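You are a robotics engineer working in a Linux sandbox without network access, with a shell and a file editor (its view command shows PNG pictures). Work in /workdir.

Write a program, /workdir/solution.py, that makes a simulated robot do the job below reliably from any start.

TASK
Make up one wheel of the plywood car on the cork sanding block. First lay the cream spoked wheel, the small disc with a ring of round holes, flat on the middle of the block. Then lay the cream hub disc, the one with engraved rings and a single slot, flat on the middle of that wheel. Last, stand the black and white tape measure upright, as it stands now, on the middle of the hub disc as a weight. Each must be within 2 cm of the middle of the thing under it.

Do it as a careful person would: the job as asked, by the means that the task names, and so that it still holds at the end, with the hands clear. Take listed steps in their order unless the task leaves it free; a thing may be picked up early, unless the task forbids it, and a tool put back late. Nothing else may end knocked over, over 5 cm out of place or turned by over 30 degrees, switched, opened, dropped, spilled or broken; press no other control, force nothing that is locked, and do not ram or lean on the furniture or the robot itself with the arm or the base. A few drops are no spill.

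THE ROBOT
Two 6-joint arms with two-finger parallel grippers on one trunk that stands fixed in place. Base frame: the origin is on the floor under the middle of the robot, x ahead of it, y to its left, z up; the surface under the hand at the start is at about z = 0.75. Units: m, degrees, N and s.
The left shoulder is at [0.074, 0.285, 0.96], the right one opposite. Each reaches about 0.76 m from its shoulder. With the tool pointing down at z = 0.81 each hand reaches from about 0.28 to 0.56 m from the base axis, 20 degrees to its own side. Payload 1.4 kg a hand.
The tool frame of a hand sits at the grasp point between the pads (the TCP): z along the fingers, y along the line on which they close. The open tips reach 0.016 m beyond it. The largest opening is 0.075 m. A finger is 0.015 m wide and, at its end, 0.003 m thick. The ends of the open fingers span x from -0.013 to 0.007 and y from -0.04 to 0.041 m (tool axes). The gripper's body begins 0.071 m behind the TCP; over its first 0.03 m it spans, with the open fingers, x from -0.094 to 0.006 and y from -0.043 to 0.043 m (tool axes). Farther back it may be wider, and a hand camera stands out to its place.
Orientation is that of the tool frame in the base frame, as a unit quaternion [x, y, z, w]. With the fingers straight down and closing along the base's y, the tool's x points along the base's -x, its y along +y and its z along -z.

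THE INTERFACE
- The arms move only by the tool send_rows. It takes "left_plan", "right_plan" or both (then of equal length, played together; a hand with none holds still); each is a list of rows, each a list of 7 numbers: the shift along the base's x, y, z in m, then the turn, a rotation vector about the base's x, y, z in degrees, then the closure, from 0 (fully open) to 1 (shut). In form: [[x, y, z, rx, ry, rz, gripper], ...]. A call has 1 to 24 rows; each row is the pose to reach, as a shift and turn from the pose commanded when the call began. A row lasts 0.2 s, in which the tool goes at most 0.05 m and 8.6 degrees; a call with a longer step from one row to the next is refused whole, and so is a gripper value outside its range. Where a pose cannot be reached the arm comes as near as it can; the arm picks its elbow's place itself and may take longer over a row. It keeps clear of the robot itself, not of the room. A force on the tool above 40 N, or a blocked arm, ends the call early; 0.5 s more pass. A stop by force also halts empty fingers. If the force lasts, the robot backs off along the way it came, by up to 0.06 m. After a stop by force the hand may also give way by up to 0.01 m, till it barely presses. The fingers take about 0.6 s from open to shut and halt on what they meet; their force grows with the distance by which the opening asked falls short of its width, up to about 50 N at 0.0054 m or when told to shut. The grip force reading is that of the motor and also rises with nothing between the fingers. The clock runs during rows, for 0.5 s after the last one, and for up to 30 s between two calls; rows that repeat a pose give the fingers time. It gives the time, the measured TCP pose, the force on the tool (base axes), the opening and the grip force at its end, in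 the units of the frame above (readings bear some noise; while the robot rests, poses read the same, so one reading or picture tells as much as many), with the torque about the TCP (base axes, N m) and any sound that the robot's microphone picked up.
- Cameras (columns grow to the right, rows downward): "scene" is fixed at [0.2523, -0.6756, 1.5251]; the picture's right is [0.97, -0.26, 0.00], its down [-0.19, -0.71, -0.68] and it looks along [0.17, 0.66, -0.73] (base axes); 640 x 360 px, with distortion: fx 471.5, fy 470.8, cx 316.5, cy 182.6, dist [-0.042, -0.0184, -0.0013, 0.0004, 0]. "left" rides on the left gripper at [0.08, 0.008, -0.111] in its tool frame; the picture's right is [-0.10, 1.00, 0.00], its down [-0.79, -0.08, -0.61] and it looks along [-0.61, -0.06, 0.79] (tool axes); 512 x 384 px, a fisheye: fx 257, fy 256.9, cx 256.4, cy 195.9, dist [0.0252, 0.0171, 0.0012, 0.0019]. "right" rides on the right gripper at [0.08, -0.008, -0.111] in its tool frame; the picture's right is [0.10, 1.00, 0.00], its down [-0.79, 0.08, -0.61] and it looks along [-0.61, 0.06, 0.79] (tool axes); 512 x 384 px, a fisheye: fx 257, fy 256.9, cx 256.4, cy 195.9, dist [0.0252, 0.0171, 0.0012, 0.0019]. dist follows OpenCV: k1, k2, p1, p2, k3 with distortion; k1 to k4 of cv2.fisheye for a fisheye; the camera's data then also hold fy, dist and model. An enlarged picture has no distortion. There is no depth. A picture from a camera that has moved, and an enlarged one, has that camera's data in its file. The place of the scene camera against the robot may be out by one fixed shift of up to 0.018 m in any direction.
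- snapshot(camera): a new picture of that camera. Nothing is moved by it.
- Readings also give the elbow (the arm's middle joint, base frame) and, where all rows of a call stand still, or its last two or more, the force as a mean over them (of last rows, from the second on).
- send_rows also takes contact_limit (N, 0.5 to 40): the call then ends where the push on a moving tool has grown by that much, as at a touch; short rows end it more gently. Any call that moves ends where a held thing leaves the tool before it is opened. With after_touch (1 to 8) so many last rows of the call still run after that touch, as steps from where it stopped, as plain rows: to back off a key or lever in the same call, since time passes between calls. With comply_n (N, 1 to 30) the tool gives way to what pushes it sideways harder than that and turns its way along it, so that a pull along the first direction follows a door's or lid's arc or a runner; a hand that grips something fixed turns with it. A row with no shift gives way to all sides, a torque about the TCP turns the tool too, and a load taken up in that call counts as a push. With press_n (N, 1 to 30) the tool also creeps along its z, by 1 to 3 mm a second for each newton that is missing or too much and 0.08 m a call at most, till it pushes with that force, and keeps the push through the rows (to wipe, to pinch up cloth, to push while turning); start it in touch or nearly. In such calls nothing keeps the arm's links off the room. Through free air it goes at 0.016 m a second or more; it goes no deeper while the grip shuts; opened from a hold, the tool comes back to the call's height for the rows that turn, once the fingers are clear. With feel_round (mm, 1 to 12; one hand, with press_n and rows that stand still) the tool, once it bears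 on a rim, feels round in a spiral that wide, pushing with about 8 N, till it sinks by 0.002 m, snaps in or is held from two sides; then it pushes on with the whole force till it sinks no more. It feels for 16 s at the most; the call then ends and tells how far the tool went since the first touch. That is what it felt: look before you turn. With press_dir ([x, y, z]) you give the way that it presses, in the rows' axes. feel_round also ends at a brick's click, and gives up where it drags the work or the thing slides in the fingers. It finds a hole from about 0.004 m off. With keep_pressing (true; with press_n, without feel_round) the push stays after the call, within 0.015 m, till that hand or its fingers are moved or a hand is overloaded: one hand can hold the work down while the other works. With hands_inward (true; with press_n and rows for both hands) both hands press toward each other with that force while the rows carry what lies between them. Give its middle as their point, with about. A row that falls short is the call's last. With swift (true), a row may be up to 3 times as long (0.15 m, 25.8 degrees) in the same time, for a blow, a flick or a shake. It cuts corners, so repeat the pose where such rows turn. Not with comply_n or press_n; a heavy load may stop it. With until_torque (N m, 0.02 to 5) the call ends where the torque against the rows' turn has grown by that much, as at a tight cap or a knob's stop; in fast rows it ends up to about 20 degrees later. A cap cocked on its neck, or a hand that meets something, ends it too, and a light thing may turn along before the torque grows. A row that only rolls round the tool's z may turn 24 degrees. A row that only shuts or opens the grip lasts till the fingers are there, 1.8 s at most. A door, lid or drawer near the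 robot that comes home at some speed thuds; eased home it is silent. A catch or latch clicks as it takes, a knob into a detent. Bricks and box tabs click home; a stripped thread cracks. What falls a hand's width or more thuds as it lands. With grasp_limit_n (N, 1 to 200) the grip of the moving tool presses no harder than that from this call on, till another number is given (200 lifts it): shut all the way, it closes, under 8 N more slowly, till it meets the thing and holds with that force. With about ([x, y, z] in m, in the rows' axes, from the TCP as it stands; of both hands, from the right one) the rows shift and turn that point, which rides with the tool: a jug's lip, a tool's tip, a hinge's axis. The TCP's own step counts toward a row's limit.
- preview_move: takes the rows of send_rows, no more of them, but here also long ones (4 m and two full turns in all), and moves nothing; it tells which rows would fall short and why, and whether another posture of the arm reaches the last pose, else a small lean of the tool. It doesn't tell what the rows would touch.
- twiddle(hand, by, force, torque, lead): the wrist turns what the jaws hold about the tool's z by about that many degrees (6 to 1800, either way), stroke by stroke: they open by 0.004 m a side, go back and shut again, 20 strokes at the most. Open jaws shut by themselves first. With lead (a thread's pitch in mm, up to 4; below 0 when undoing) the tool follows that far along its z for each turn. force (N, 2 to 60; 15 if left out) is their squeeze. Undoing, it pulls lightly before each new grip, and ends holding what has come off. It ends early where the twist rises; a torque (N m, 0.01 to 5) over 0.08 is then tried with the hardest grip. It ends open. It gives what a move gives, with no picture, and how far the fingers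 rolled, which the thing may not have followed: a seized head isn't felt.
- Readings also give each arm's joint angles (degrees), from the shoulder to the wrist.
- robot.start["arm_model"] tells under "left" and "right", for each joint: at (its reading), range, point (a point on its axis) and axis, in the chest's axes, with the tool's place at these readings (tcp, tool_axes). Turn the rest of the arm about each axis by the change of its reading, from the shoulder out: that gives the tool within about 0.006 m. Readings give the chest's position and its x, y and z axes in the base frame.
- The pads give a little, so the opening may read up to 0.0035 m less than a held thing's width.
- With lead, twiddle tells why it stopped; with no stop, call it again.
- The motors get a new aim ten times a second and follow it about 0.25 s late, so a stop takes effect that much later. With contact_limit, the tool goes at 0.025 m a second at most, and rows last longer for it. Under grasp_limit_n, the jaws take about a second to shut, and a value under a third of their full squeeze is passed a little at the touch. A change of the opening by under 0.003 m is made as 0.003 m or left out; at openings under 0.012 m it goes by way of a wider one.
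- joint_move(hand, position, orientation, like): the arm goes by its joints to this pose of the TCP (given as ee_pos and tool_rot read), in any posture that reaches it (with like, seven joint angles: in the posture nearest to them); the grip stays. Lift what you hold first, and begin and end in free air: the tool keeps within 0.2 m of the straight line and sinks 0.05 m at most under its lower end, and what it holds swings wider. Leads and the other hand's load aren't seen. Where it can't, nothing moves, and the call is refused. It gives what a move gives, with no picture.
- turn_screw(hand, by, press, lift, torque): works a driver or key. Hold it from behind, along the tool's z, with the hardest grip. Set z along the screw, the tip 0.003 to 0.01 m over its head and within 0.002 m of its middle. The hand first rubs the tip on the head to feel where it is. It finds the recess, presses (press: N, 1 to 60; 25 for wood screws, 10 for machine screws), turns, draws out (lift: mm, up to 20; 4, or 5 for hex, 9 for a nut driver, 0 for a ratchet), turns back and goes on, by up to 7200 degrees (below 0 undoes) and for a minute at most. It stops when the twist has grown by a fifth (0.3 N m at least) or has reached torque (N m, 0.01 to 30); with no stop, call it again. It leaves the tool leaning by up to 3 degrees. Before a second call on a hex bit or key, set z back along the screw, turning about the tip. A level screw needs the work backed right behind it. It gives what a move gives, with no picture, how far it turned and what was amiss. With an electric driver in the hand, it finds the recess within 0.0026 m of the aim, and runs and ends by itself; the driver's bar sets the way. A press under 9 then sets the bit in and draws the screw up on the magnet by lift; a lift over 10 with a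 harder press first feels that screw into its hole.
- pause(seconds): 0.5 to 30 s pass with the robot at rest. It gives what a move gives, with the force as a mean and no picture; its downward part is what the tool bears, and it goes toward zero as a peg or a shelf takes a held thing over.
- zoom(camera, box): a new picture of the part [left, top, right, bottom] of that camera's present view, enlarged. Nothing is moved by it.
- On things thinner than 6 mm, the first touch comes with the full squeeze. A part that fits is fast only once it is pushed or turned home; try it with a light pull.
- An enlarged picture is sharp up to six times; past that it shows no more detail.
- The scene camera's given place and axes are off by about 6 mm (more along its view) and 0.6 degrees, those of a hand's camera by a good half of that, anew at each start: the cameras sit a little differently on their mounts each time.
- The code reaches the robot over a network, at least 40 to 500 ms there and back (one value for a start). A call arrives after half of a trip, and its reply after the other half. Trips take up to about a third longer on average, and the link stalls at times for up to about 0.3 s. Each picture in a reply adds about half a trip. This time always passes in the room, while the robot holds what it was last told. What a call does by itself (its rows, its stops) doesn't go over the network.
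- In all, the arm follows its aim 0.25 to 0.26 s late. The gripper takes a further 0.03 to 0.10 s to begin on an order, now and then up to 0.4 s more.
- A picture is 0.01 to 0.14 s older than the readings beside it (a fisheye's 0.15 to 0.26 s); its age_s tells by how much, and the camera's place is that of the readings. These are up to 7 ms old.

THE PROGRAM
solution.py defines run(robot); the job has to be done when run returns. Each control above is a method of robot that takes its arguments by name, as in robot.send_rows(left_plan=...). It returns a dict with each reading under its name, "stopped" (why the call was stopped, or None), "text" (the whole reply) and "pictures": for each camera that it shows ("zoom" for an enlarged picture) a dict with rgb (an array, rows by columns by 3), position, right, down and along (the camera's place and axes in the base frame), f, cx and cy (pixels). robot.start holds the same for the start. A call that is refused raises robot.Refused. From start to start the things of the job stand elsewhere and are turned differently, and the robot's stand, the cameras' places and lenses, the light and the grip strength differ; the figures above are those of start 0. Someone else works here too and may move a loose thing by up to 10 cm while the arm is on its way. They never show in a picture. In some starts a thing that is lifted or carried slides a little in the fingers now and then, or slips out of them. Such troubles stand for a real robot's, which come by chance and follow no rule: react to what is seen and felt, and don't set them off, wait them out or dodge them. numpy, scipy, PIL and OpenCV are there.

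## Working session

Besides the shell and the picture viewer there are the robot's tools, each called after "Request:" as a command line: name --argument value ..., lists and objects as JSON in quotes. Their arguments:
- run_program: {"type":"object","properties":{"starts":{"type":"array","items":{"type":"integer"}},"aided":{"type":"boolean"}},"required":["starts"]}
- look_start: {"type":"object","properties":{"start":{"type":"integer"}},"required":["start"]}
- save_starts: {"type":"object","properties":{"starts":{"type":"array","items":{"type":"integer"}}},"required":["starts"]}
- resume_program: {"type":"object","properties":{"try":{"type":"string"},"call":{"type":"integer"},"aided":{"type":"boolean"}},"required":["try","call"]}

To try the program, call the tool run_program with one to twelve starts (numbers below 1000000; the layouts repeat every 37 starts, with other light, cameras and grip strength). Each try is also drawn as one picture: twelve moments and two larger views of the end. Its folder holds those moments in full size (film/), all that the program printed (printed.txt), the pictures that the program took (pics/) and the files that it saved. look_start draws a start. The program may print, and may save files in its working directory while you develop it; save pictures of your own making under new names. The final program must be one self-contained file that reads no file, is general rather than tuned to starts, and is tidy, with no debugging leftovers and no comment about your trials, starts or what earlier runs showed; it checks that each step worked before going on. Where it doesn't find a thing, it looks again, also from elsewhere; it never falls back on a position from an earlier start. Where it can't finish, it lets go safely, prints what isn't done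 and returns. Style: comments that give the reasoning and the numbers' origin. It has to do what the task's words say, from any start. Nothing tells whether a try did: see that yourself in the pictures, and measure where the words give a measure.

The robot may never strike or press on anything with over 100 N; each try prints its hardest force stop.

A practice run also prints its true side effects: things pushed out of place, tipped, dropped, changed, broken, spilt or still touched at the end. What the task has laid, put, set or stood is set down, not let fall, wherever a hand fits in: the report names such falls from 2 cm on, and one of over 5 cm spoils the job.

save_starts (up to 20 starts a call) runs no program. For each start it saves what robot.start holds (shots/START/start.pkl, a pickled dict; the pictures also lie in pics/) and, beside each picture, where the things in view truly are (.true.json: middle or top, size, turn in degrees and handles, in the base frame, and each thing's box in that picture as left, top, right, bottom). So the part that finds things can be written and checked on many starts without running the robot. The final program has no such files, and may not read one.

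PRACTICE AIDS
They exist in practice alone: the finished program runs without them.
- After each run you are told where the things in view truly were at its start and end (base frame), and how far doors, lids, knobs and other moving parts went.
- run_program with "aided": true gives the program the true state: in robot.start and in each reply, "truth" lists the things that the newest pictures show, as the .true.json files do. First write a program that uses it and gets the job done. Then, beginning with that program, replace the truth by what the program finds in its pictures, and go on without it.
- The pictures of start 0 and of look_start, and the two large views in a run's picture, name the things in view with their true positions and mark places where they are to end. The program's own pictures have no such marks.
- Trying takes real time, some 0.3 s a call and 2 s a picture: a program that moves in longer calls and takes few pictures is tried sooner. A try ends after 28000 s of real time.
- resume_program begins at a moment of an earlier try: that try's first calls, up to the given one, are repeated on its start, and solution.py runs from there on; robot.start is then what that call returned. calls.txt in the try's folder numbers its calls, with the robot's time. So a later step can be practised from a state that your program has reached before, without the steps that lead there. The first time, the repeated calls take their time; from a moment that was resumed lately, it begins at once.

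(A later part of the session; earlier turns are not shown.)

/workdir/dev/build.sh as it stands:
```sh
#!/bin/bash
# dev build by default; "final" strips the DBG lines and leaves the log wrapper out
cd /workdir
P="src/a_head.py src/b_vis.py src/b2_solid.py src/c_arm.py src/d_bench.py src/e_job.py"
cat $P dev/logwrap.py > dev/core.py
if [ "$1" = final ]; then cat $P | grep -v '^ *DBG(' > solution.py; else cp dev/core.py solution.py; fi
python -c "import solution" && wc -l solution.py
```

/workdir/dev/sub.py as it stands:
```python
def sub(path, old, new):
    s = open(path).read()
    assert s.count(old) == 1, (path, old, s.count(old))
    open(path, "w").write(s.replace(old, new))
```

Request:
run_program --starts '[236,242,244,245,246,247]' --aided true

```text
start 236: the program ran to its end; ended at 712 s after 537 calls; force stops 0; side effects: none; picture: runs/027_start236/film.png
truly, at the start (base frame, m): spoked wheel middle [0.499, -0.056, 0.751], turned -7.0 degrees; sanding block middle [0.38, -0.095, 0.765], turned 155.0 degrees; hub disc middle [0.473, 0.012, 0.751], turned -150.0 degrees; tape measure middle [0.487, 0.282, 0.783], turned 0.0 degrees; side panel middle [0.585, 0.14, 0.807], turned 18.0 degrees; axle bar middle [0.58, -0.2, 0.751], turned -90.0 degrees; windscreen frame middle [0.585, 0.169, 0.789], turned 108.0 degrees; side panel middle [0.58, 0.156, 0.757], turned 18.0 degrees; dashboard middle [0.566, 0.091, 0.751], turned -109.0 degrees; floor plate middle [0.597, -0.049, 0.754], turned -123.0 degrees; wing mirror middle [0.566, 0.239, 0.751], turned 40.0 degrees; seat side middle [0.592, -0.026, 0.751], turned -68.0 degrees; bulkhead middle [0.608, 0.148, 0.78], turned 108.0 degrees; console rib middle [0.59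, 0.09, 0.751], turned -99.0 degrees; rear bumper middle [0.579, -0.3, 0.751], turned -90.0 degrees; wing mirror middle [0.605, 0.01, 0.751], turned -116.0 degrees
truly, at the end (base frame, m): spoked wheel middle [0.31, -0.089, 0.781], turned -166.0 degrees; sanding block middle [0.312, -0.086, 0.765], turned 156.0 degrees; hub disc middle [0.311, -0.087, 0.784], turned -111.0 degrees; tape measure middle [0.312, -0.086, 0.819], turned 0.0 degrees; display base middle [0.505, -0.555, 0.756], turned -90.0 degrees; instruction sheet middle [0.525, 0.565, 0.75], its own corners [[0.415, 0.631, 0.75], [0.425, 0.484, 0.751], [0.635, 0.499, 0.75], [0.625, 0.646, 0.75]], 100% lying open; spent plywood sheet middle [0.57, 0.375, 0.751], turned 7.0 degrees; rear bumper middle [0.579, -0.3, 0.751], turned -90.0 degrees; wing mirror middle [0.566, 0.239, 0.751], turned 40.0 degrees; front bumper middle [0.61, -0.36, 0.751], turned -90.0 degrees; axle bar middle [0.58, -0.2, 0.751], turned -90.0 degrees; windscreen frame middle [0.585, 0.169, 0.789], turned 108.0 degrees; side panel middle [0.585, 0.14, 0.807], turned 18.0 degrees; side panel middle [0.58, 0.156, 0.757], turned 18.0 degrees; belly plate middle [0.622, 0.223, 0.751], turned -78.0 degrees; steering wheel middle [0.588, 0.155, 0.771], turned 108.0 degrees
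 pose is now the measured one
Trouble: the spoked wheel has slipped out of the fingers
Trouble: the left arm stopped in row 10 (left hand): the held thing left the tool; the commanded pose is now the measured one
Trouble: the spoked wheel has slipped out of the fingers
Trouble: the left arm stopped in row 8 (left hand): the held thing left the tool; the commanded pose is now the measured one
Trouble: the hub disc has slipped out of the fingers
Trouble: the hub disc has slipped out of the fingers

start 242: the program ran to its end; ended at 458 s after 324 calls; force stops 0; side effects: none; picture: runs/027_start242/film.png
truly, at the start (base frame, m): spoked wheel middle [0.401, -0.189, 0.751], turned 63.0 degrees; sanding block middle [0.401, -0.091, 0.765], turned -128.0 degrees; hub disc middle [0.526, -0.189, 0.751], turned 119.0 degrees; tape measure middle [0.447, 0.057, 0.783], turned 0.0 degrees; side panel middle [0.585, 0.04, 0.807], turned 18.0 degrees; dashboard middle [0.566, -0.009, 0.751], turned -109.0 degrees; windscreen frame middle [0.585, 0.068, 0.789], turned 108.0 degrees; side panel middle [0.58, 0.056, 0.757], turned 18.0 degrees; steering wheel middle [0.588, 0.054, 0.771], turned 108.0 degrees; console rib middle [0.59, -0.01, 0.751], turned -99.0 degrees; steering column middle [0.598, 0.056, 0.771], turned 18.0 degrees; bulkhead middle [0.608, 0.048, 0.78], turned 108.0 degrees; seat side middle [0.592, -0.126, 0.751], turned -68.0 degrees; wing mirror middle [0.605, -0.09, 0.751], turned -116.0 degrees; belly plate middle [0.622, 0.123, 0.751], turned -78.0 degrees; axle bar middle [0.624, -0.052, 0.751], turned -102.0 degrees
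truly, at the end (base frame, m): spoked wheel middle [0.398, -0.092, 0.781], turned 96.0 degrees; sanding block middle [0.401, -0.091, 0.765], turned -128.0 degrees; hub disc middle [0.398, -0.092, 0.784], turned 179.0 degrees; tape measure middle [0.397, -0.094, 0.819], turned 0.0 degrees; instruction sheet middle [0.525, 0.465, 0.75], its own corners [[0.415, 0.531, 0.75], [0.426, 0.384, 0.751], [0.635, 0.398, 0.75], [0.625, 0.546, 0.75]], 100% lying open; rear bumper middle [0.579, -0.4, 0.751], turned -90.0 degrees; display base middle [0.505, -0.655, 0.756], turned -90.0 degrees; axle bar middle [0.58, -0.3, 0.751], turned -90.0 degrees; spent plywood sheet middle [0.57, 0.275, 0.751], turned 7.0 degrees; front bumper middle [0.609, -0.46, 0.751], turned -90.0 degrees; wood chip middle [0.478, -0.126, 0.751], turned -102.0 degrees; nose panel middle [0.631, -0.3, 0.751], turned -90.0 degrees
Trouble: the spoked wheel has slipped out of the fingers
Trouble: the spoked wheel has slipped out of the fingers
Trouble: the hub disc has slipped out of the fingers
Trouble: the hub disc has slipped out of the fingers

start 244: the program ran to its end; ended at 541 s after 571 calls; force stops 0; side effects: wheel doesn't lie flat; picture: runs/027_start244/film.png
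truly, at the start (base frame, m): spoked wheel middle [0.516, -0.204, 0.751], turned -53.0 degrees; sanding block middle [0.367, -0.132, 0.765], turned 63.0 degrees; hub disc middle [0.48, -0.021, 0.751], turned -89.0 degrees; tape measure middle [0.373, 0.192, 0.783], turned 0.0 degrees; wing mirror middle [0.566, 0.139, 0.751], turned 40.0 degrees; side panel middle [0.585, 0.04, 0.807], turned 18.0 degrees; windscreen frame middle [0.585, 0.068, 0.789], turned 108.0 degrees; side panel middle [0.58, 0.056, 0.757], turned 18.0 degrees; steering wheel middle [0.588, 0.054, 0.771], turned 108.0 degrees; axle bar middle [0.58, -0.3, 0.751], turned -90.0 degrees; spent plywood sheet middle [0.57, 0.275, 0.751], turned 7.0 degrees; floor plate middle [0.597, -0.149, 0.754], turned -123.0 degrees; seat side middle [0.592, -0.126, 0.751], turned -68.0 degrees; bulkhead middle [0.608, 0.048, 0.78], turned 108.0 degrees; dashboard middle [0.566, -0.009, 0.751], turned -109.0 degrees; belly plate middle [0.622, 0.123, 0.751], turned -78.0 degrees
truly, at the end (base frame, m): spoked wheel middle [0.351, -0.101, 0.765], turned 23.0 degrees; sanding block middle [0.31, -0.1, 0.765], turned 65.0 degrees; hub disc middle [0.48, -0.021, 0.751], turned -89.0 degrees; tape measure middle [0.373, 0.192, 0.783], turned 0.0 degrees; instruction sheet middle [0.525, 0.465, 0.75], its own corners [[0.415, 0.531, 0.75], [0.426, 0.384, 0.751], [0.635, 0.398, 0.75], [0.625, 0.546, 0.75]], 100% lying open; rear bumper middle [0.579, -0.4, 0.751], turned -90.0 degrees; display base middle [0.505, -0.655, 0.756], turned -90.0 degrees; axle bar middle [0.58, -0.3, 0.751], turned -90.0 degrees; spent plywood sheet middle [0.57, 0.275, 0.751], turned 7.0 degrees; front bumper middle [0.609,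 -0.46, 0.751], turned -90.0 degrees; nose panel middle [0.631, -0.3, 0.751], turned -90.0 degrees
of the fingers
Trouble: the spoked wheel has slipped out of the fingers
Trouble: the spoked wheel is no longer where it was
Trouble: no camera shows the spoked wheel
Trouble: no camera shows the spoked wheel
Trouble: no camera shows the spoked wheel
Trouble: no camera shows the spoked wheel
Trouble: no camera shows the spoked wheel
The spoked wheel is NOT in its place on the sanding block.
The hub disc is NOT in its place on the spoked wheel.
The tape measure is NOT in its place on the hub disc.

start 245: the program ran to its end; ended at 531 s after 328 calls; force stops 0; side effects: none; picture: runs/027_start245/film.png
truly, at the start (base frame, m): spoked wheel middle [0.535, -0.077, 0.751], turned -102.0 degrees; sanding block middle [0.395, -0.014, 0.765], turned 52.0 degrees; hub disc middle [0.486, -0.125, 0.751], turned -54.0 degrees; tape measure middle [0.441, 0.212, 0.783], turned 0.0 degrees; axle bar middle [0.58, -0.25, 0.751], turned -90.0 degrees; floor plate middle [0.597, -0.099, 0.754], turned -123.0 degrees; seat side middle [0.592, -0.076, 0.751], turned -68.0 degrees; wing mirror middle [0.605, -0.04, 0.751], turned -116.0 degrees; side panel middle [0.585, 0.09, 0.807], turned 18.0 degrees; dashboard middle [0.566, 0.041, 0.751], turned -109.0 degrees; nose panel middle [0.631, -0.25, 0.751], turned -90.0 degrees; rear bumper middle [0.579, -0.35, 0.751], turned -90.0 degrees; windscreen frame middle [0.585, 0.118, 0.789], turned 108.0 degrees; console rib middle [0.59, 0.04, 0.751], turned -99.0 degrees; wing mirror middle [0.566, 0.189, 0.751], turned 40.0 degrees; cross brace middle [0.649, -0.059, 0.753], turned -105.0 degrees
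truly, at the end (base frame, m): spoked wheel middle [0.397, -0.015, 0.781], turned 80.0 degrees; sanding block middle [0.395, -0.014, 0.765], turned 52.0 degrees; hub disc middle [0.396, -0.014, 0.784], turned 51.0 degrees; tape measure middle [0.396, -0.013, 0.819], turned 1.0 degrees; instruction sheet middle [0.525, 0.515, 0.75], its own corners [[0.415, 0.581, 0.75], [0.426, 0.434, 0.751], [0.635, 0.448, 0.75], [0.625, 0.596, 0.75]], 100% lying open; display base middle [0.505, -0.605, 0.756], turned -90.0 degrees; spent plywood sheet middle [0.57, 0.325, 0.751], turned 7.0 degrees; rear bumper middle [0.579, -0.35, 0.751], turned -90.0 degrees; front bumper middle [0.609, -0.41, 0.751], turned -90.0 degrees; axle bar middle [0.58, -0.25, 0.751], turned -90.0 degrees; wing mirror middle [0.566, 0.189, 0.751], turned 40.0 degrees; nose panel middle [0.631, -0.25, 0.751], turned -90.0 degrees
Trouble: the spoked wheel has slipped out of the fingers
Trouble: the spoked wheel has slipped out of the fingers
Trouble: the hub disc has slipped out of the fingers
Trouble: the hub disc has slipped out of the fingers

start 246: the program ran to its end; ended at 409 s after 305 calls; force stops 0; side effects: none; picture: runs/027_start246/film.png
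truly, at the start (base frame, m): spoked wheel middle [0.426, -0.104, 0.751], turned -43.0 degrees; sanding block middle [0.415, -0.018, 0.765], turned -93.0 degrees; hub disc middle [0.526, -0.078, 0.751], turned -167.0 degrees; tape measure middle [0.418, 0.25, 0.783], turned 0.0 degrees; side panel middle [0.585, 0.09, 0.807], turned 18.0 degrees; windscreen frame middle [0.585, 0.118, 0.789], turned 108.0 degrees; display base middle [0.505, -0.605, 0.756], turned -90.0 degrees; side panel middle [0.58, 0.106, 0.757], turned 18.0 degrees; steering wheel middle [0.588, 0.104, 0.771], turned 108.0 degrees; dashboard middle [0.566, 0.041, 0.751], turned -109.0 degrees; bulkhead middle [0.608, 0.098, 0.78], turned 108.0 degrees; console rib middle [0.59, 0.04, 0.751], turned -99.0 degrees; rear bumper middle [0.579, -0.35, 0.751], turned -90.0 degrees; belly plate middle [0.622, 0.173, 0.751], turned -78.0 degrees; bonnet middle [0.628, 0.168, 0.76], turned -89.0 degrees; boot lid middle [0.629, 0.179, 0.757], turned -74.0 degrees
truly, at the end (base frame, m): spoked wheel middle [0.412, -0.019, 0.781], turned -89.0 degrees; sanding block middle [0.415, -0.018, 0.765], turned -93.0 degrees; hub disc middle [0.416, -0.019, 0.784], turned 145.0 degrees; tape measure middle [0.416, -0.017, 0.819], turned 1.0 degrees; instruction sheet middle [0.525, 0.515, 0.75], its own corners [[0.415, 0.581, 0.75], [0.426, 0.434, 0.751], [0.635, 0.448, 0.75], [0.625, 0.596, 0.75]], 100% lying open; display base middle [0.505, -0.605, 0.756], turned -90.0 degrees; rear bumper middle [0.579, -0.35, 0.751], turned -90.0 degrees; spent plywood sheet middle [0.57, 0.325, 0.751], turned 7.0 degrees; front bumper middle [0.609, -0.41, 0.751], turned -90.0 degrees; axle bar middle [0.58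, -0.25, 0.751], turned -90.0 degrees; wing mirror middle [0.566, 0.189, 0.751], turned 40.0 degrees; nose panel middle [0.631, -0.25, 0.751], turned -90.0 degrees
Trouble: the spoked wheel has slipped out of the fingers
Trouble: the spoked wheel has slipped out of the fingers
Trouble: the hub disc has slipped out of the fingers
Trouble: the hub disc has slipped out of the fingers

start 247: the program ran to its end; ended at 473 s after 366 calls; force stops 0; side effects: none; picture: runs/027_start247/film.png
truly, at the start (base frame, m): spoked wheel middle [0.413, -0.216, 0.751], turned -20.0 degrees; sanding block middle [0.382, -0.098, 0.765], turned -97.0 degrees; hub disc middle [0.471, -0.009, 0.751], turned 82.0 degrees; tape measure middle [0.436, 0.047, 0.783], turned 0.0 degrees; side panel middle [0.585, 0.09, 0.807], turned 18.0 degrees; dashboard middle [0.566, 0.041, 0.751], turned -109.0 degrees; windscreen frame middle [0.585, 0.118, 0.789], turned 108.0 degrees; side panel middle [0.58, 0.106, 0.757], turned 18.0 degrees; steering wheel middle [0.588, 0.104, 0.771], turned 108.0 degrees; console rib middle [0.59, 0.04, 0.751], turned -99.0 degrees; steering column middle [0.598, 0.106, 0.771], turned 18.0 degrees; bulkhead middle [0.608, 0.098, 0.78], turned 108.0 degrees; wing mirror middle [0.605, -0.04, 0.751], turned -116.0 degrees; seat side middle [0.592, -0.076, 0.751], turned -68.0 degrees; axle bar middle [0.624, -0.002, 0.751], turned -102.0 degrees; belly plate middle [0.622, 0.173, 0.751], turned -78.0 degrees
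truly, at the end (base frame, m): spoked wheel middle [0.38, -0.099, 0.781], turned -76.0 degrees; sanding block middle [0.382, -0.098, 0.765], turned -97.0 degrees; hub disc middle [0.38, -0.099, 0.784], turned 126.0 degrees; tape measure middle [0.384, -0.1, 0.819], turned 0.0 degrees; instruction sheet middle [0.525, 0.515, 0.75], its own corners [[0.415, 0.581, 0.75], [0.426, 0.434, 0.751], [0.635, 0.448, 0.75], [0.625, 0.596, 0.75]], 100% lying open; display base middle [0.505, -0.605, 0.756], turned -90.0 degrees; spent plywood sheet middle [0.57, 0.325, 0.751], turned 7.0 degrees; rear bumper middle [0.579, -0.35, 0.751], turned -90.0 degrees; front bumper middle [0.609, -0.41, 0.751], turned -90.0 degrees; axle bar middle [0.58, -0.25, 0.751], turned -90.0 degrees; wing mirror middle [0.566, 0.189, 0.751], turned 40.0 degrees; nose panel middle [0.631, -0.25, 0.751], turned -90.0 degrees; wood chip middle [0.478, -0.076, 0.751], turned -102.0 degrees
Trouble: the spoked wheel has slipped out of the fingers
Trouble: the spoked wheel has slipped out of the fingers
Trouble: the left arm stopped in row 6 (left hand): the held thing left the tool; the commanded pose is now the measured one
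Trouble: the hub disc has slipped out of the fingers
Trouble: the hub disc has slipped out of the fingers
```

```bash
cd /workdir && cat > tmp/blockmoves.py <<'EOF'
import pickle, sys, numpy as np
np.set_printoptions(precision=0, suppress=True, linewidth=200)
for d in sys.argv[1:]:
    log=pickle.load(open(f'runs/{d}/log.pkl','rb')); last=None; li=0
    print('==',d)
    for i,(n,k,r) in enumerate(log):
        for t in r.get('truth') or []:
            if t['name']=='sanding block':
                c=np.array(t['centre'])*1000
                if last is not None and np.linalg.norm(c-last)>2.5:
                    print(f' calls {li}..{i}', last,'->',c,t['yaw'])
                    for j in range(max(li,i-8),i+1):
                        n2,k2,r2=log[j]
                        if n2=='send_rows':
                            side='left' if 'left_plan' in k2 else 'right'
                            print('     ',j,side,len(k2[side+'_plan']),np.array(r2[side+'_ee_pos'])*1000,r2[side+'_ft_force'],r2[side+'_gripper_width'],r2['time_s'])
                last=c; li=i
EOF
python tmp/blockmoves.py 024_start236 027_start236 027_start244; grep -E "DROP|Trouble|grip|touch|STEP" runs/027_start244/out.txt | head -20
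```

```text
== 024_start236
 calls 88..89 [380. -95. 765.] -> [ 358. -150.  765.] 156.0
      88 left 19 [429. -41. 897.] [-6.5, 2.6, -1.0] 0.044 124.3
      89 left 8 [427. -42. 810.] [1.1, 0.2, 1.6] 0.044 126.6
== 027_start236
 calls 70..71 [380. -95. 765.] -> [310. -83. 765.] 156.0
      71 right 11 [380. -42. 813.] [-2.6, -2.8, -0.1] 0.0132 94.8
 calls 217..218 [310. -83. 765.] -> [312. -86. 765.] 156.0
      218 right 3 [346. -88. 797.] [1.9, 0.9, 5.7] 0.0297 298.2
== 027_start244
 calls 76..77 [ 367. -132.  765.] -> [ 310. -100.  765.] 65.0
      76 right 3 [397. -82. 813.] [-4.5, -2.5, -0.1] 0.04 91.6
      77 right 3 [398. -82. 813.] [-2.6, -0.9, 1.2] 0.0004 95.0
[42] STEP spoked wheel arm costs [inf 1.3] t 53.7
[54]  grip right 0.6 [ 516.2 -208.2  766. ] -30 0
[68]   touch miss along, across, up [ 0.9  0.5 -0.6] tool [ 1.9 -0.6 13.9] roll 0.26 F [-2.8, 0.4, 3.9]
[77] DROP spoked wheel 5 [(array([ 33.,  66., 751.]), 180)]
Trouble: the spoked wheel has slipped out of the fingers
[79] STEP spoked wheel arm costs [60.9 43.8] t 98.7
[97]  grip right 0.6 [432.3 -11.  767.5] 90 0
[111]   touch miss along, across, up [-0.6  0.2  0. ] tool [ 0.4 -0.1 14.5] roll -0.13 F [0.8, 0.2, 4.2]
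[120] DROP spoked wheel 6 [(array([ -0.,  -3., 765.]), 112)]
Trouble: the spoked wheel has slipped out of the fingers
[122] STEP spoked wheel arm costs [59.  55.5] t 149.1
Trouble: the spoked wheel is no longer where it was
Trouble: no camera shows the spoked wheel
Trouble: no camera shows the spoked wheel
Trouble: no camera shows the spoked wheel
Trouble: no camera shows the spoked wheel
Trouble: no camera shows the spoked wheel
```

View /workdir/runs/027_start244/film.png

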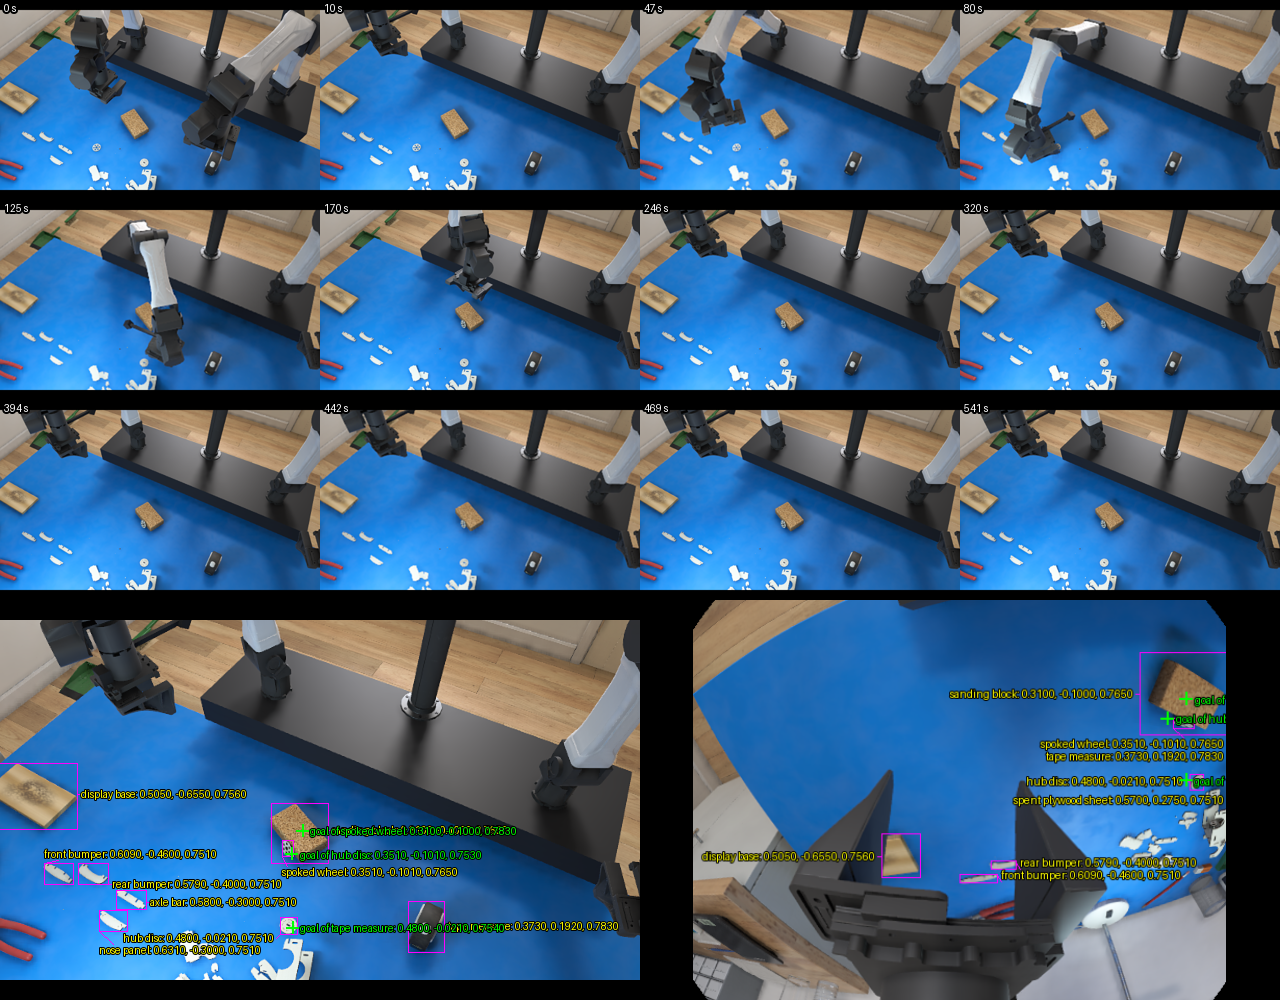

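```bash
cd /workdir && bash dev/build.sh final && python -c "
import ast,sys
src=open('solution.py').read(); t=ast.parse(src)
print(max(map(len,src.splitlines())), len(src.splitlines()))
import re,collections
names=collections.Counter(re.findall(r'[A-Za-z_]\w*',src))
defs=[n.name for n in ast.walk(t) if isinstance(n,(ast.FunctionDef,ast.ClassDef))]+[n.id for n in ast.walk(t) if isinstance(n,ast.Name) and isinstance(n.ctx,ast.Store)]
print([d for d in set(defs) if names[d]<2])
"; grep -nE "DBG|truth|open\(|pickle|trial|start [0-9]|print" solution.py; awk 'length>108' solution.py; sed -n '/^# -* *pictures\|^class View/,/^# -* an arm/p' solution.py
```

```text
1389 solution.py
110 1389
['run']
1374:                print("Trouble:", trouble)
1385:            print(f"The {name} is {state} on the {STACK[level]}.")
            pushed = goal + sag + way * np.clip(way * (self.q_aim - sag - self.q), self.LAG, np.radians(2.5))
            cost += 12 * (near * (heights < TABLE + 0.006)).max(1) + 0.4 * (near * (heights < CLUTTER)).sum(1)
            arm.glide(shifted(put, 0.001 * UP), speed=0.015)  # pressed on, opening tips would drag the wheel
# ---------------------------------------------------------------------------- pictures


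def camera_axes(picture):
    axes = np.array([picture["right"], picture["down"], picture["along"]], float).T
    return Rotation.from_matrix(axes).as_matrix()


class View:
    """A picture with its camera. A hand's view follows that arm's calibration as it improves."""

    def __init__(self, picture, arm=None):
        self.picture, self.arm = picture, arm
        self.rgb = np.asarray(picture["rgb"], np.float32)[..., :3]
        self.focal = np.array([picture["f"], picture.get("fy", picture["f"])], float)
        self.centre = np.array([picture["cx"], picture["cy"]], float)
        if arm:
            self.q, self.width, self.mount = arm.q.copy(), arm.width, arm.mounted(picture)

    def camera(self):
        if not self.arm:
            return np.array(self.picture["position"], float), camera_axes(self.picture)
        place, rot = self.arm.cameras(self.q[None], self.mount[0][None], self.mount[1][None])
        return place[0], rot[0]

    def lens(self, points):
        """Pixels of points in the camera's frame, by OpenCV's lens models."""
        x, y, z = np.moveaxis(points, -1, 0)
        model, k = self.picture.get("model"), self.picture.get("dist")
        if model == "fisheye":
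            r = np.hypot(x, y) + 1e-12
            angle = np.minimum(np.arctan2(r, z), 1.5)
            scale = angle * np.polyval([k[3], k[2], k[1], k[0], 1], angle ** 2) / r
            x, y = x * scale, y * scale
        else:
            x, y = x / np.maximum(z, 1e-6), y / np.maximum(z, 1e-6)
            if k is not None:
                r2 = np.minimum(x * x + y * y, 1.5)  # the polynomial folds back beyond the picture
                scale = np.polyval([k[4], k[1], k[0], 1], r2)
                x, y = (x * scale + 2 * k[2] * x * y + k[3] * (r2 + 2 * x * x),
                        y * scale + 2 * k[3] * x * y + k[2] * (r2 + 2 * y * y))
        return np.stack([x, y], -1) * self.focal + self.centre

    def pixels(self, points):
        place, rot = self.camera()
        return self.lens((points - place) @ rot)

    def box(self, points):
        """A square of the picture round these points; under a sixth of it shows no more."""
        pixels, size = self.pixels(points), np.array(self.rgb.shape[1::-1])
        low, high = pixels.min(0), pixels.max(0)
        half = np.ceil(np.clip((high - low).max() / 2, size.max() / 12, size.min() / 2))
        middle = np.clip((low + high) / 2, half, size - half).round()
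        return [int(edge) for edge in np.r_[middle - half, middle + half]]

    def open_part(self):
        """1 where the picture shows the room, 0 at its border and on the hand's own gripper."""
        mask = np.zeros(self.rgb.shape[:2], np.float32)
        mask[2:-2, 2:-2] = 1
        if self.picture.get("model") == "fisheye":
            rows, columns = np.indices(mask.shape)
            mask[np.hypot(columns - self.centre[0], rows - self.centre[1]) > 1.08 * self.focal[0]] = 0
        if self.arm:
            place, rot = self.mount
            for part in gripper_parts(self.width, margin=0.003):
                pixels = self.lens((part - place - self.arm.errors[12:]) @ rot)
                cv2.fillConvexPoly(mask, cv2.convexHull(pixels.astype(np.int32)), 0)
        return mask


def sample(image, pixels):
    return ndimage.map_coordinates(image, [pixels[..., 1], pixels[..., 0]], order=1, mode="nearest")


def blueness(rgb):
    """About 0.3 to 0.9 on the mat, 0 on what is cream, white or black, -0.3 on cork."""
    return (rgb[..., 2] - rgb[..., 0]) / (rgb[..., 2] + rgb[..., 0] + 20)


def creaminess(rgb):
    """Brightness less colour, so that a disc in shadow still stands out from the lit mat."""
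    return np.maximum(rgb.min(-1) - 0.4 * np.abs(rgb[..., 2] - rgb[..., 0]), 0)


class Plan:
    """A picture redrawn on a square in the room, a millimetre to the pixel. The square is
    level, with its columns along x, or else faces the camera."""

    STEP = 0.001

    def __init__(self, view, centre, half, level=True):
        self.eye, rot = view.camera()
        self.normal = UP if level else unit(self.eye - centre)
        self.axes = np.eye(3)[:2] if level else circle(self.normal, 4)[:2]
        self.corner = centre - half * self.axes.sum(0)
        steps = np.arange(0, 2 * half, self.STEP)
        points = self.corner + steps[:, None] * self.axes[0] + steps[:, None, None] * self.axes[1]
        pixels = view.lens((points - self.eye) @ rot).astype(np.float32)
        shrink = self.STEP * view.focal[0] / np.linalg.norm(centre - self.eye)
        rgb = cv2.GaussianBlur(view.rgb, (0, 0), max(0.3, 0.4 * shrink))
        self.rgb = cv2.remap(rgb, pixels, None, cv2.INTER_LINEAR, borderMode=cv2.BORDER_REPLICATE)
        self.known = cv2.remap(view.open_part(), pixels, None, cv2.INTER_NEAREST)

    def pixels(self, points):
        """Where the camera's rays through these points meet the square."""
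        rays = points - self.eye
        hits = self.eye + rays * ((self.corner - self.eye) @ self.normal / (rays @ self.normal))[:, None]
        return (hits - self.corner) @ self.axes.T / self.STEP

    def peaks(self, score, least, reach, count):
        """The best local maxima of a score within reach of the middle, with their pixels."""
        rows, columns = np.nonzero((score > least) & (score == cv2.dilate(score, np.ones((21, 21)))))
        near = np.hypot(rows - len(score) / 2, columns - len(score) / 2) < reach / self.STEP
        best = sorted(zip(rows[near], columns[near]), key=lambda at: -score[at])[:count]
        return [(self.corner + np.array(at[::-1]) @ self.axes * self.STEP, at) for at in best]


# -- the discs


class Disc(namedtuple("Disc", "name view middle facing")):
    """A disc in a picture: the middle and the normal of its top face in the camera's frame."""

    def thing(self):
        place, rot = self.view.camera()
        normal = rot @ self.facing
        axes = np.vstack([circle(normal, 4)[:2], normal]).T
        return Thing(self.name, place + rot @ self.middle - PLY / 2 * normal, axes)


def round_spots(view, centre, reach, count=5):
    """Bright round spots of about a disc's size at the centre's height, with their radii."""
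    plan = Plan(view, centre, reach + 0.02)
    cream = cv2.GaussianBlur(creaminess(plan.rgb), (0, 0), 1.0)
    slopes = np.array(np.gradient(cream))
    slopes *= plan.known / (np.hypot(*slopes) + 3)  # only a slope's direction counts, above noise
    offsets = np.mgrid[-20:21, -20:21].astype(np.float32)
    distance = np.hypot(*offsets) + 1e-6
    radii = np.arange(13, 18.1, 0.7)  # in mm; an uncalibrated view's scale is up to 15 % out
    votes = []
    for radius in radii:
        ring = np.exp(-((distance - radius) / 0.9) ** 2)
        kernels = -offsets / distance * ring / ring.sum()
        votes.append(sum(cv2.filter2D(slope, -1, kernel) for slope, kernel in zip(slopes, kernels)))
    votes = np.array(votes)
    return [(point, radii[votes[:, at[0], at[1]].argmax()] * plan.STEP)
            for point, at in plan.peaks(votes.max(0), 0.35, reach, count)]


def fit_rim(view, cream, middle, normal, radius):
    """Middle and normal (camera frame) of a disc's top face from its outline, and the share
    of the rim that bears them out."""
    tilts = circle(normal, 4)[:2]
    for reach in (0.14, 0.1, 0.06, 0.05):  # of the radius; the wheel's holes end at 0.83
        scale = view.focal[0] / np.linalg.norm(middle)  # pixels a metre at the disc
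        spokes = circle(normal, 180)
        radii = radius + np.linspace(-1, 1, 61) * max(reach * radius, 3 / scale)
        profiles = sample(cream, view.lens(middle + radii[:, None] * spokes[:, None]))
        fall = np.maximum(-np.gradient(profiles, axis=1), 0)
        # The rim is the first strong fall from the inside; beyond it may lie another disc.
        strong = fall > 0.4 * fall.max(1, keepdims=True)
        runs = np.cumsum(strong & ~np.c_[np.zeros(len(strong), bool), strong[:, :-1]], axis=1)
        fall = fall * (strong & (runs == 1))
        found = fall.sum(1) > 0.12 * np.median(profiles.max(1))
        if found.sum() < len(spokes) / 3:
            return middle, normal, 0.0
        rays = middle + ((fall @ radii)[found] / fall.sum(1)[found])[:, None] * spokes[found]

        def misfit(x):
            m, n = middle + x[:3], unit(normal + x[3:] @ tilts)
            hits = rays * ((m @ n) / (rays @ n))[:, None]
            return np.r_[(np.linalg.norm(hits - m, axis=1) - radius) * scale, tilts @ n * 3]

        # Short steps, or the fit may leap to a false best in which the rim passes through the lens.
        fit = least_squares(misfit, np.zeros(5), x_scale=[0.003] * 3 + [0.03] * 2, loss="cauchy",
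                            f_scale=max(0.3, 0.1 * reach * radius * scale))
        middle, normal = middle + fit.x[:3], unit(normal + fit.x[3:] @ tilts)
    return middle, normal, np.sum(np.abs(fit.fun[:-2]) < max(0.5, 1.2e-4 * scale)) / len(spokes)


def read_disc(view, point, seeming_radius):
    """The disc at a round spot of an enlarged picture, or None where it is something else."""
    place, rot = view.camera()
    cream = cv2.GaussianBlur(creaminess(view.rgb), (0, 0), 0.8)
    radius = SIZE[WHEEL][0] / 2
    guess = (point - place) @ rot * radius / seeming_radius
    middle, facing, support = fit_rim(view, cream, guess, UP @ rot, radius)
    # The tape measure's white label is round too, but upright and half as large again.
    if support < 0.55 or middle[2] < 0.8 * guess[2] or tilt(rot @ facing) > 25:
        return None
    spokes = circle(facing, 72)
    face, ring, core = (sample(cream, view.lens(middle + share * radius * spokes))
                        for share in (0.9, 0.65, 0.05))
    # The wheel's six holes lie at 0.65 of its radius, where the hub is whole; both are open
    # in the middle. The face by the rim gives the brightness to compare with, unless a
    # finger hides it there.
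    ring = np.minimum(ring / (face + 5), 1)
    holes = 2 * np.abs(np.fft.rfft(ring)[6]) / len(ring)
    if np.median(face) < 40 or core.mean() > 0.8 * np.median(face):
        return None
    if holes > 0.25:
        name = WHEEL
    elif holes < 0.12 and ring.mean() > 0.6:
        name = HUB
    else:
        return None
    return Disc(name, view, middle * SIZE[name][0] / SIZE[WHEEL][0], facing)


# -- the fingertips


def tip_rays(view):
    """The camera's place, its rays to the near corners of the two pads and those corners
    (tool frame), or None unless both stand against the mat."""
    red, _, blue = np.moveaxis(cv2.GaussianBlur(view.rgb, (0, 0), 0.8), -1, 0)
    place, rot = view.mount
    pads = PAD_CORNER + np.outer([-0.5, 0.5], [0, view.width, 0])
    rays = []
    for corner in pads:
        # Up and inward in the picture, the pad's corner is the finger's farthest point.
        ahead = corner + [0.001, -0.001 * np.sign(corner[1]), 0]
        guess, onward = view.lens((np.array([corner, ahead]) - place) @ rot)
        way = unit(onward - guess)
        reach = 0.012 * view.focal[0] / np.linalg.norm(corner - place)  # 4 times the mount's error
        offsets = np.arange(-reach, reach, 0.25)
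        pixels = guess + offsets[:, None, None] * way + offsets[:, None] * [-way[1], way[0]]
        blues = sample(blue - red, pixels)
        labels, _ = ndimage.label(blues < (np.percentile(blues, 3) + np.median(blues)) / 2)
        sizes = np.bincount(labels.ravel())
        sizes[0] = 0
        along, across = np.nonzero(labels == sizes.argmax())
        if np.median(blues) < 60 or not 0.01 < len(along) / labels.size < 0.45:
            return None
        # Cream or cork behind the finger would pass for part of it; the finger is dark.
        if np.mean(sample(red, pixels[along, across]) > 0.6 * np.median(sample(blue, pixels))) > 0.02:
            return None
        end = along >= along.max() - 2
        pixel = pixels[along[end], across[end]].mean(0)
        if np.linalg.norm(pixel - guess) > 0.8 * reach:
            return None
        rays.append(unit(rot @ np.r_[(pixel - view.centre) / view.focal, 1]))
    return place, np.array(rays), pads




# -- the block and the tape measure


def likeness(rgb, name):
    """1 for the thing's colour, -1 for the mat and the other thing, 0 for what tells nothing."""
    blue = blueness(rgb)
    mat = ramp(blue, 0.2, 0.36)
    if name == BLOCK:
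        return ramp(blue, -0.06, -0.16) - mat
    cork = ramp(blue, -0.13, -0.2)  # warm light tints the black case nearly that much
    light = np.median(rgb[..., 2][mat > 0.5]) if mat.max() > 0.5 else 255
    green = ramp(rgb[..., 1] / (rgb[..., ::2].max(-1) + 10), 1.0, 1.15)  # a tray of its size is green
    dark = ramp(rgb[..., 0] / light, 0.64, 0.5) * (1 - mat) * (1 - cork) * (1 - green)
    # The case's label is blue and its clip mirrors the mat: small blue patches tell nothing.
    patches, _ = ndimage.label(mat > 0)
    return dark - mat * (np.bincount(patches.ravel())[patches] > 1200) - cork


class Silhouette:
    """Fits the outline of the block or the tape measure, both convex, to a picture."""

    def __init__(self, view, name, centre, reach, level=True):
        self.name, self.reach = name, reach
        self.shape = corners(Thing(name, np.zeros(3), np.eye(3)))
        self.plan = Plan(view, centre, reach + 0.08, level)
        self.like = likeness(self.plan.rgb, name) * self.plan.known
        self.sums = np.cumsum(self.like, axis=1, dtype=float) - self.like / 2

    def hull(self, point, rot):
        pixels = np.clip(self.plan.pixels(point + self.shape @ rot.T), 0, len(self.like) - 1)
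        return pixels[cv2.convexHull(pixels.astype(np.float32), returnPoints=False)[:, 0]]

    def cover(self, point, rot):
        """The sum of the likeness inside the outline, taken along it (Green's theorem)."""
        hull = self.hull(point, rot)
        edges = np.roll(hull, -1, axis=0) - hull
        along = hull[:, None] + edges[:, None] * np.linspace(0.02, 0.98, 25)[:, None]
        return sample(self.sums, along).mean(1) @ edges[:, 1]

    def fit(self, point, rot, shifts, turns, doubt=0.01):
        """The best pose, moving along and about the given axes; `doubt` ties it to the guess."""
        shifts, turns = np.array(shifts) * 0.001, np.reshape(turns, (-1, 3)) * np.radians(1.5)

        def pose(x):
            return (point + x[:len(shifts)] @ shifts,
                    Rotation.from_rotvec(x[len(shifts):] @ turns).as_matrix() @ rot)

        size = len(shifts) + len(turns)
        simplex = np.vstack([np.zeros(size), 4 * np.eye(size)])
        best = minimize(lambda x: doubt * x @ x - self.cover(*pose(x)), simplex[0], method="Nelder-Mead",
                        options=dict(initial_simplex=simplex, xatol=0.1, fatol=0.5))
        return Thing(self.name, *pose(best.x))

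    def share(self, thing, shown=0.55):
        """The thing's colour inside the outline less that in a band round it. The band rules
        out larger things of that colour, such as the display base or the robot."""
        outside = np.ones(self.like.shape, np.uint8)
        cv2.fillConvexPoly(outside, np.int32(self.hull(thing.point, thing.rot)), 0)
        distance = cv2.distanceTransform(outside, cv2.DIST_L2, 3)
        inside, band, known = outside == 0, (distance > 3) & (distance < 9), self.plan.known > 0
        if inside.sum() < 1000 or min(known[inside].mean(), known[band].mean()) < shown:
            return -1.0
        return self.like[inside & known].mean() - 2 * np.maximum(self.like[band & known], 0).mean()

    def search(self):
        """Upright fits to the likeliest blobs, each with its share."""
        colour = np.maximum(self.like, 0)
        blobs = cv2.GaussianBlur(colour, (0, 0), 14) - cv2.blur(colour, (131, 131))
        turns = Rotation.from_rotvec(np.outer([0, 45, 90, 135], UP), degrees=True).as_matrix()
        fits = [max((self.fit(point, rot, np.eye(3)[:2], [UP]) for rot in turns),
                    key=lambda fit: self.cover(fit.point, fit.rot))
                for point, _ in self.plan.peaks(blobs, 0.15, self.reach, 10)]
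        return [(self.share(fit), fit) for fit in fits]


# ---------------------------------------------------------------------------- an arm
```

```bash
cd /workdir && PYTHONPATH=dev python - <<'EOF'
from sub import sub
sub('src/c_arm.py','''            pushed = goal + sag + way * np.clip(way * (self.q_aim - sag - self.q), self.LAG, np.radians(2.5))
''','''            lead = np.clip(way * (self.q_aim - sag - self.q), self.LAG, np.radians(2.5))
            pushed = goal + sag + way * lead
''')
s=open('src/b_vis.py').read().rstrip('\n')+'\n'; open('src/b_vis.py','w').write(s)
EOF
bash dev/build.sh final; python - <<'EOF'
import re
s=open('/workdir/solution.py').read()
print([s[:m.start()].count('\n') for m in re.finditer(r'\n\n\n\n',s)])
EOF
python -m py_compile solution.py && cp solution.py final_v1.py
```

```text
1388 solution.py
[743]
```

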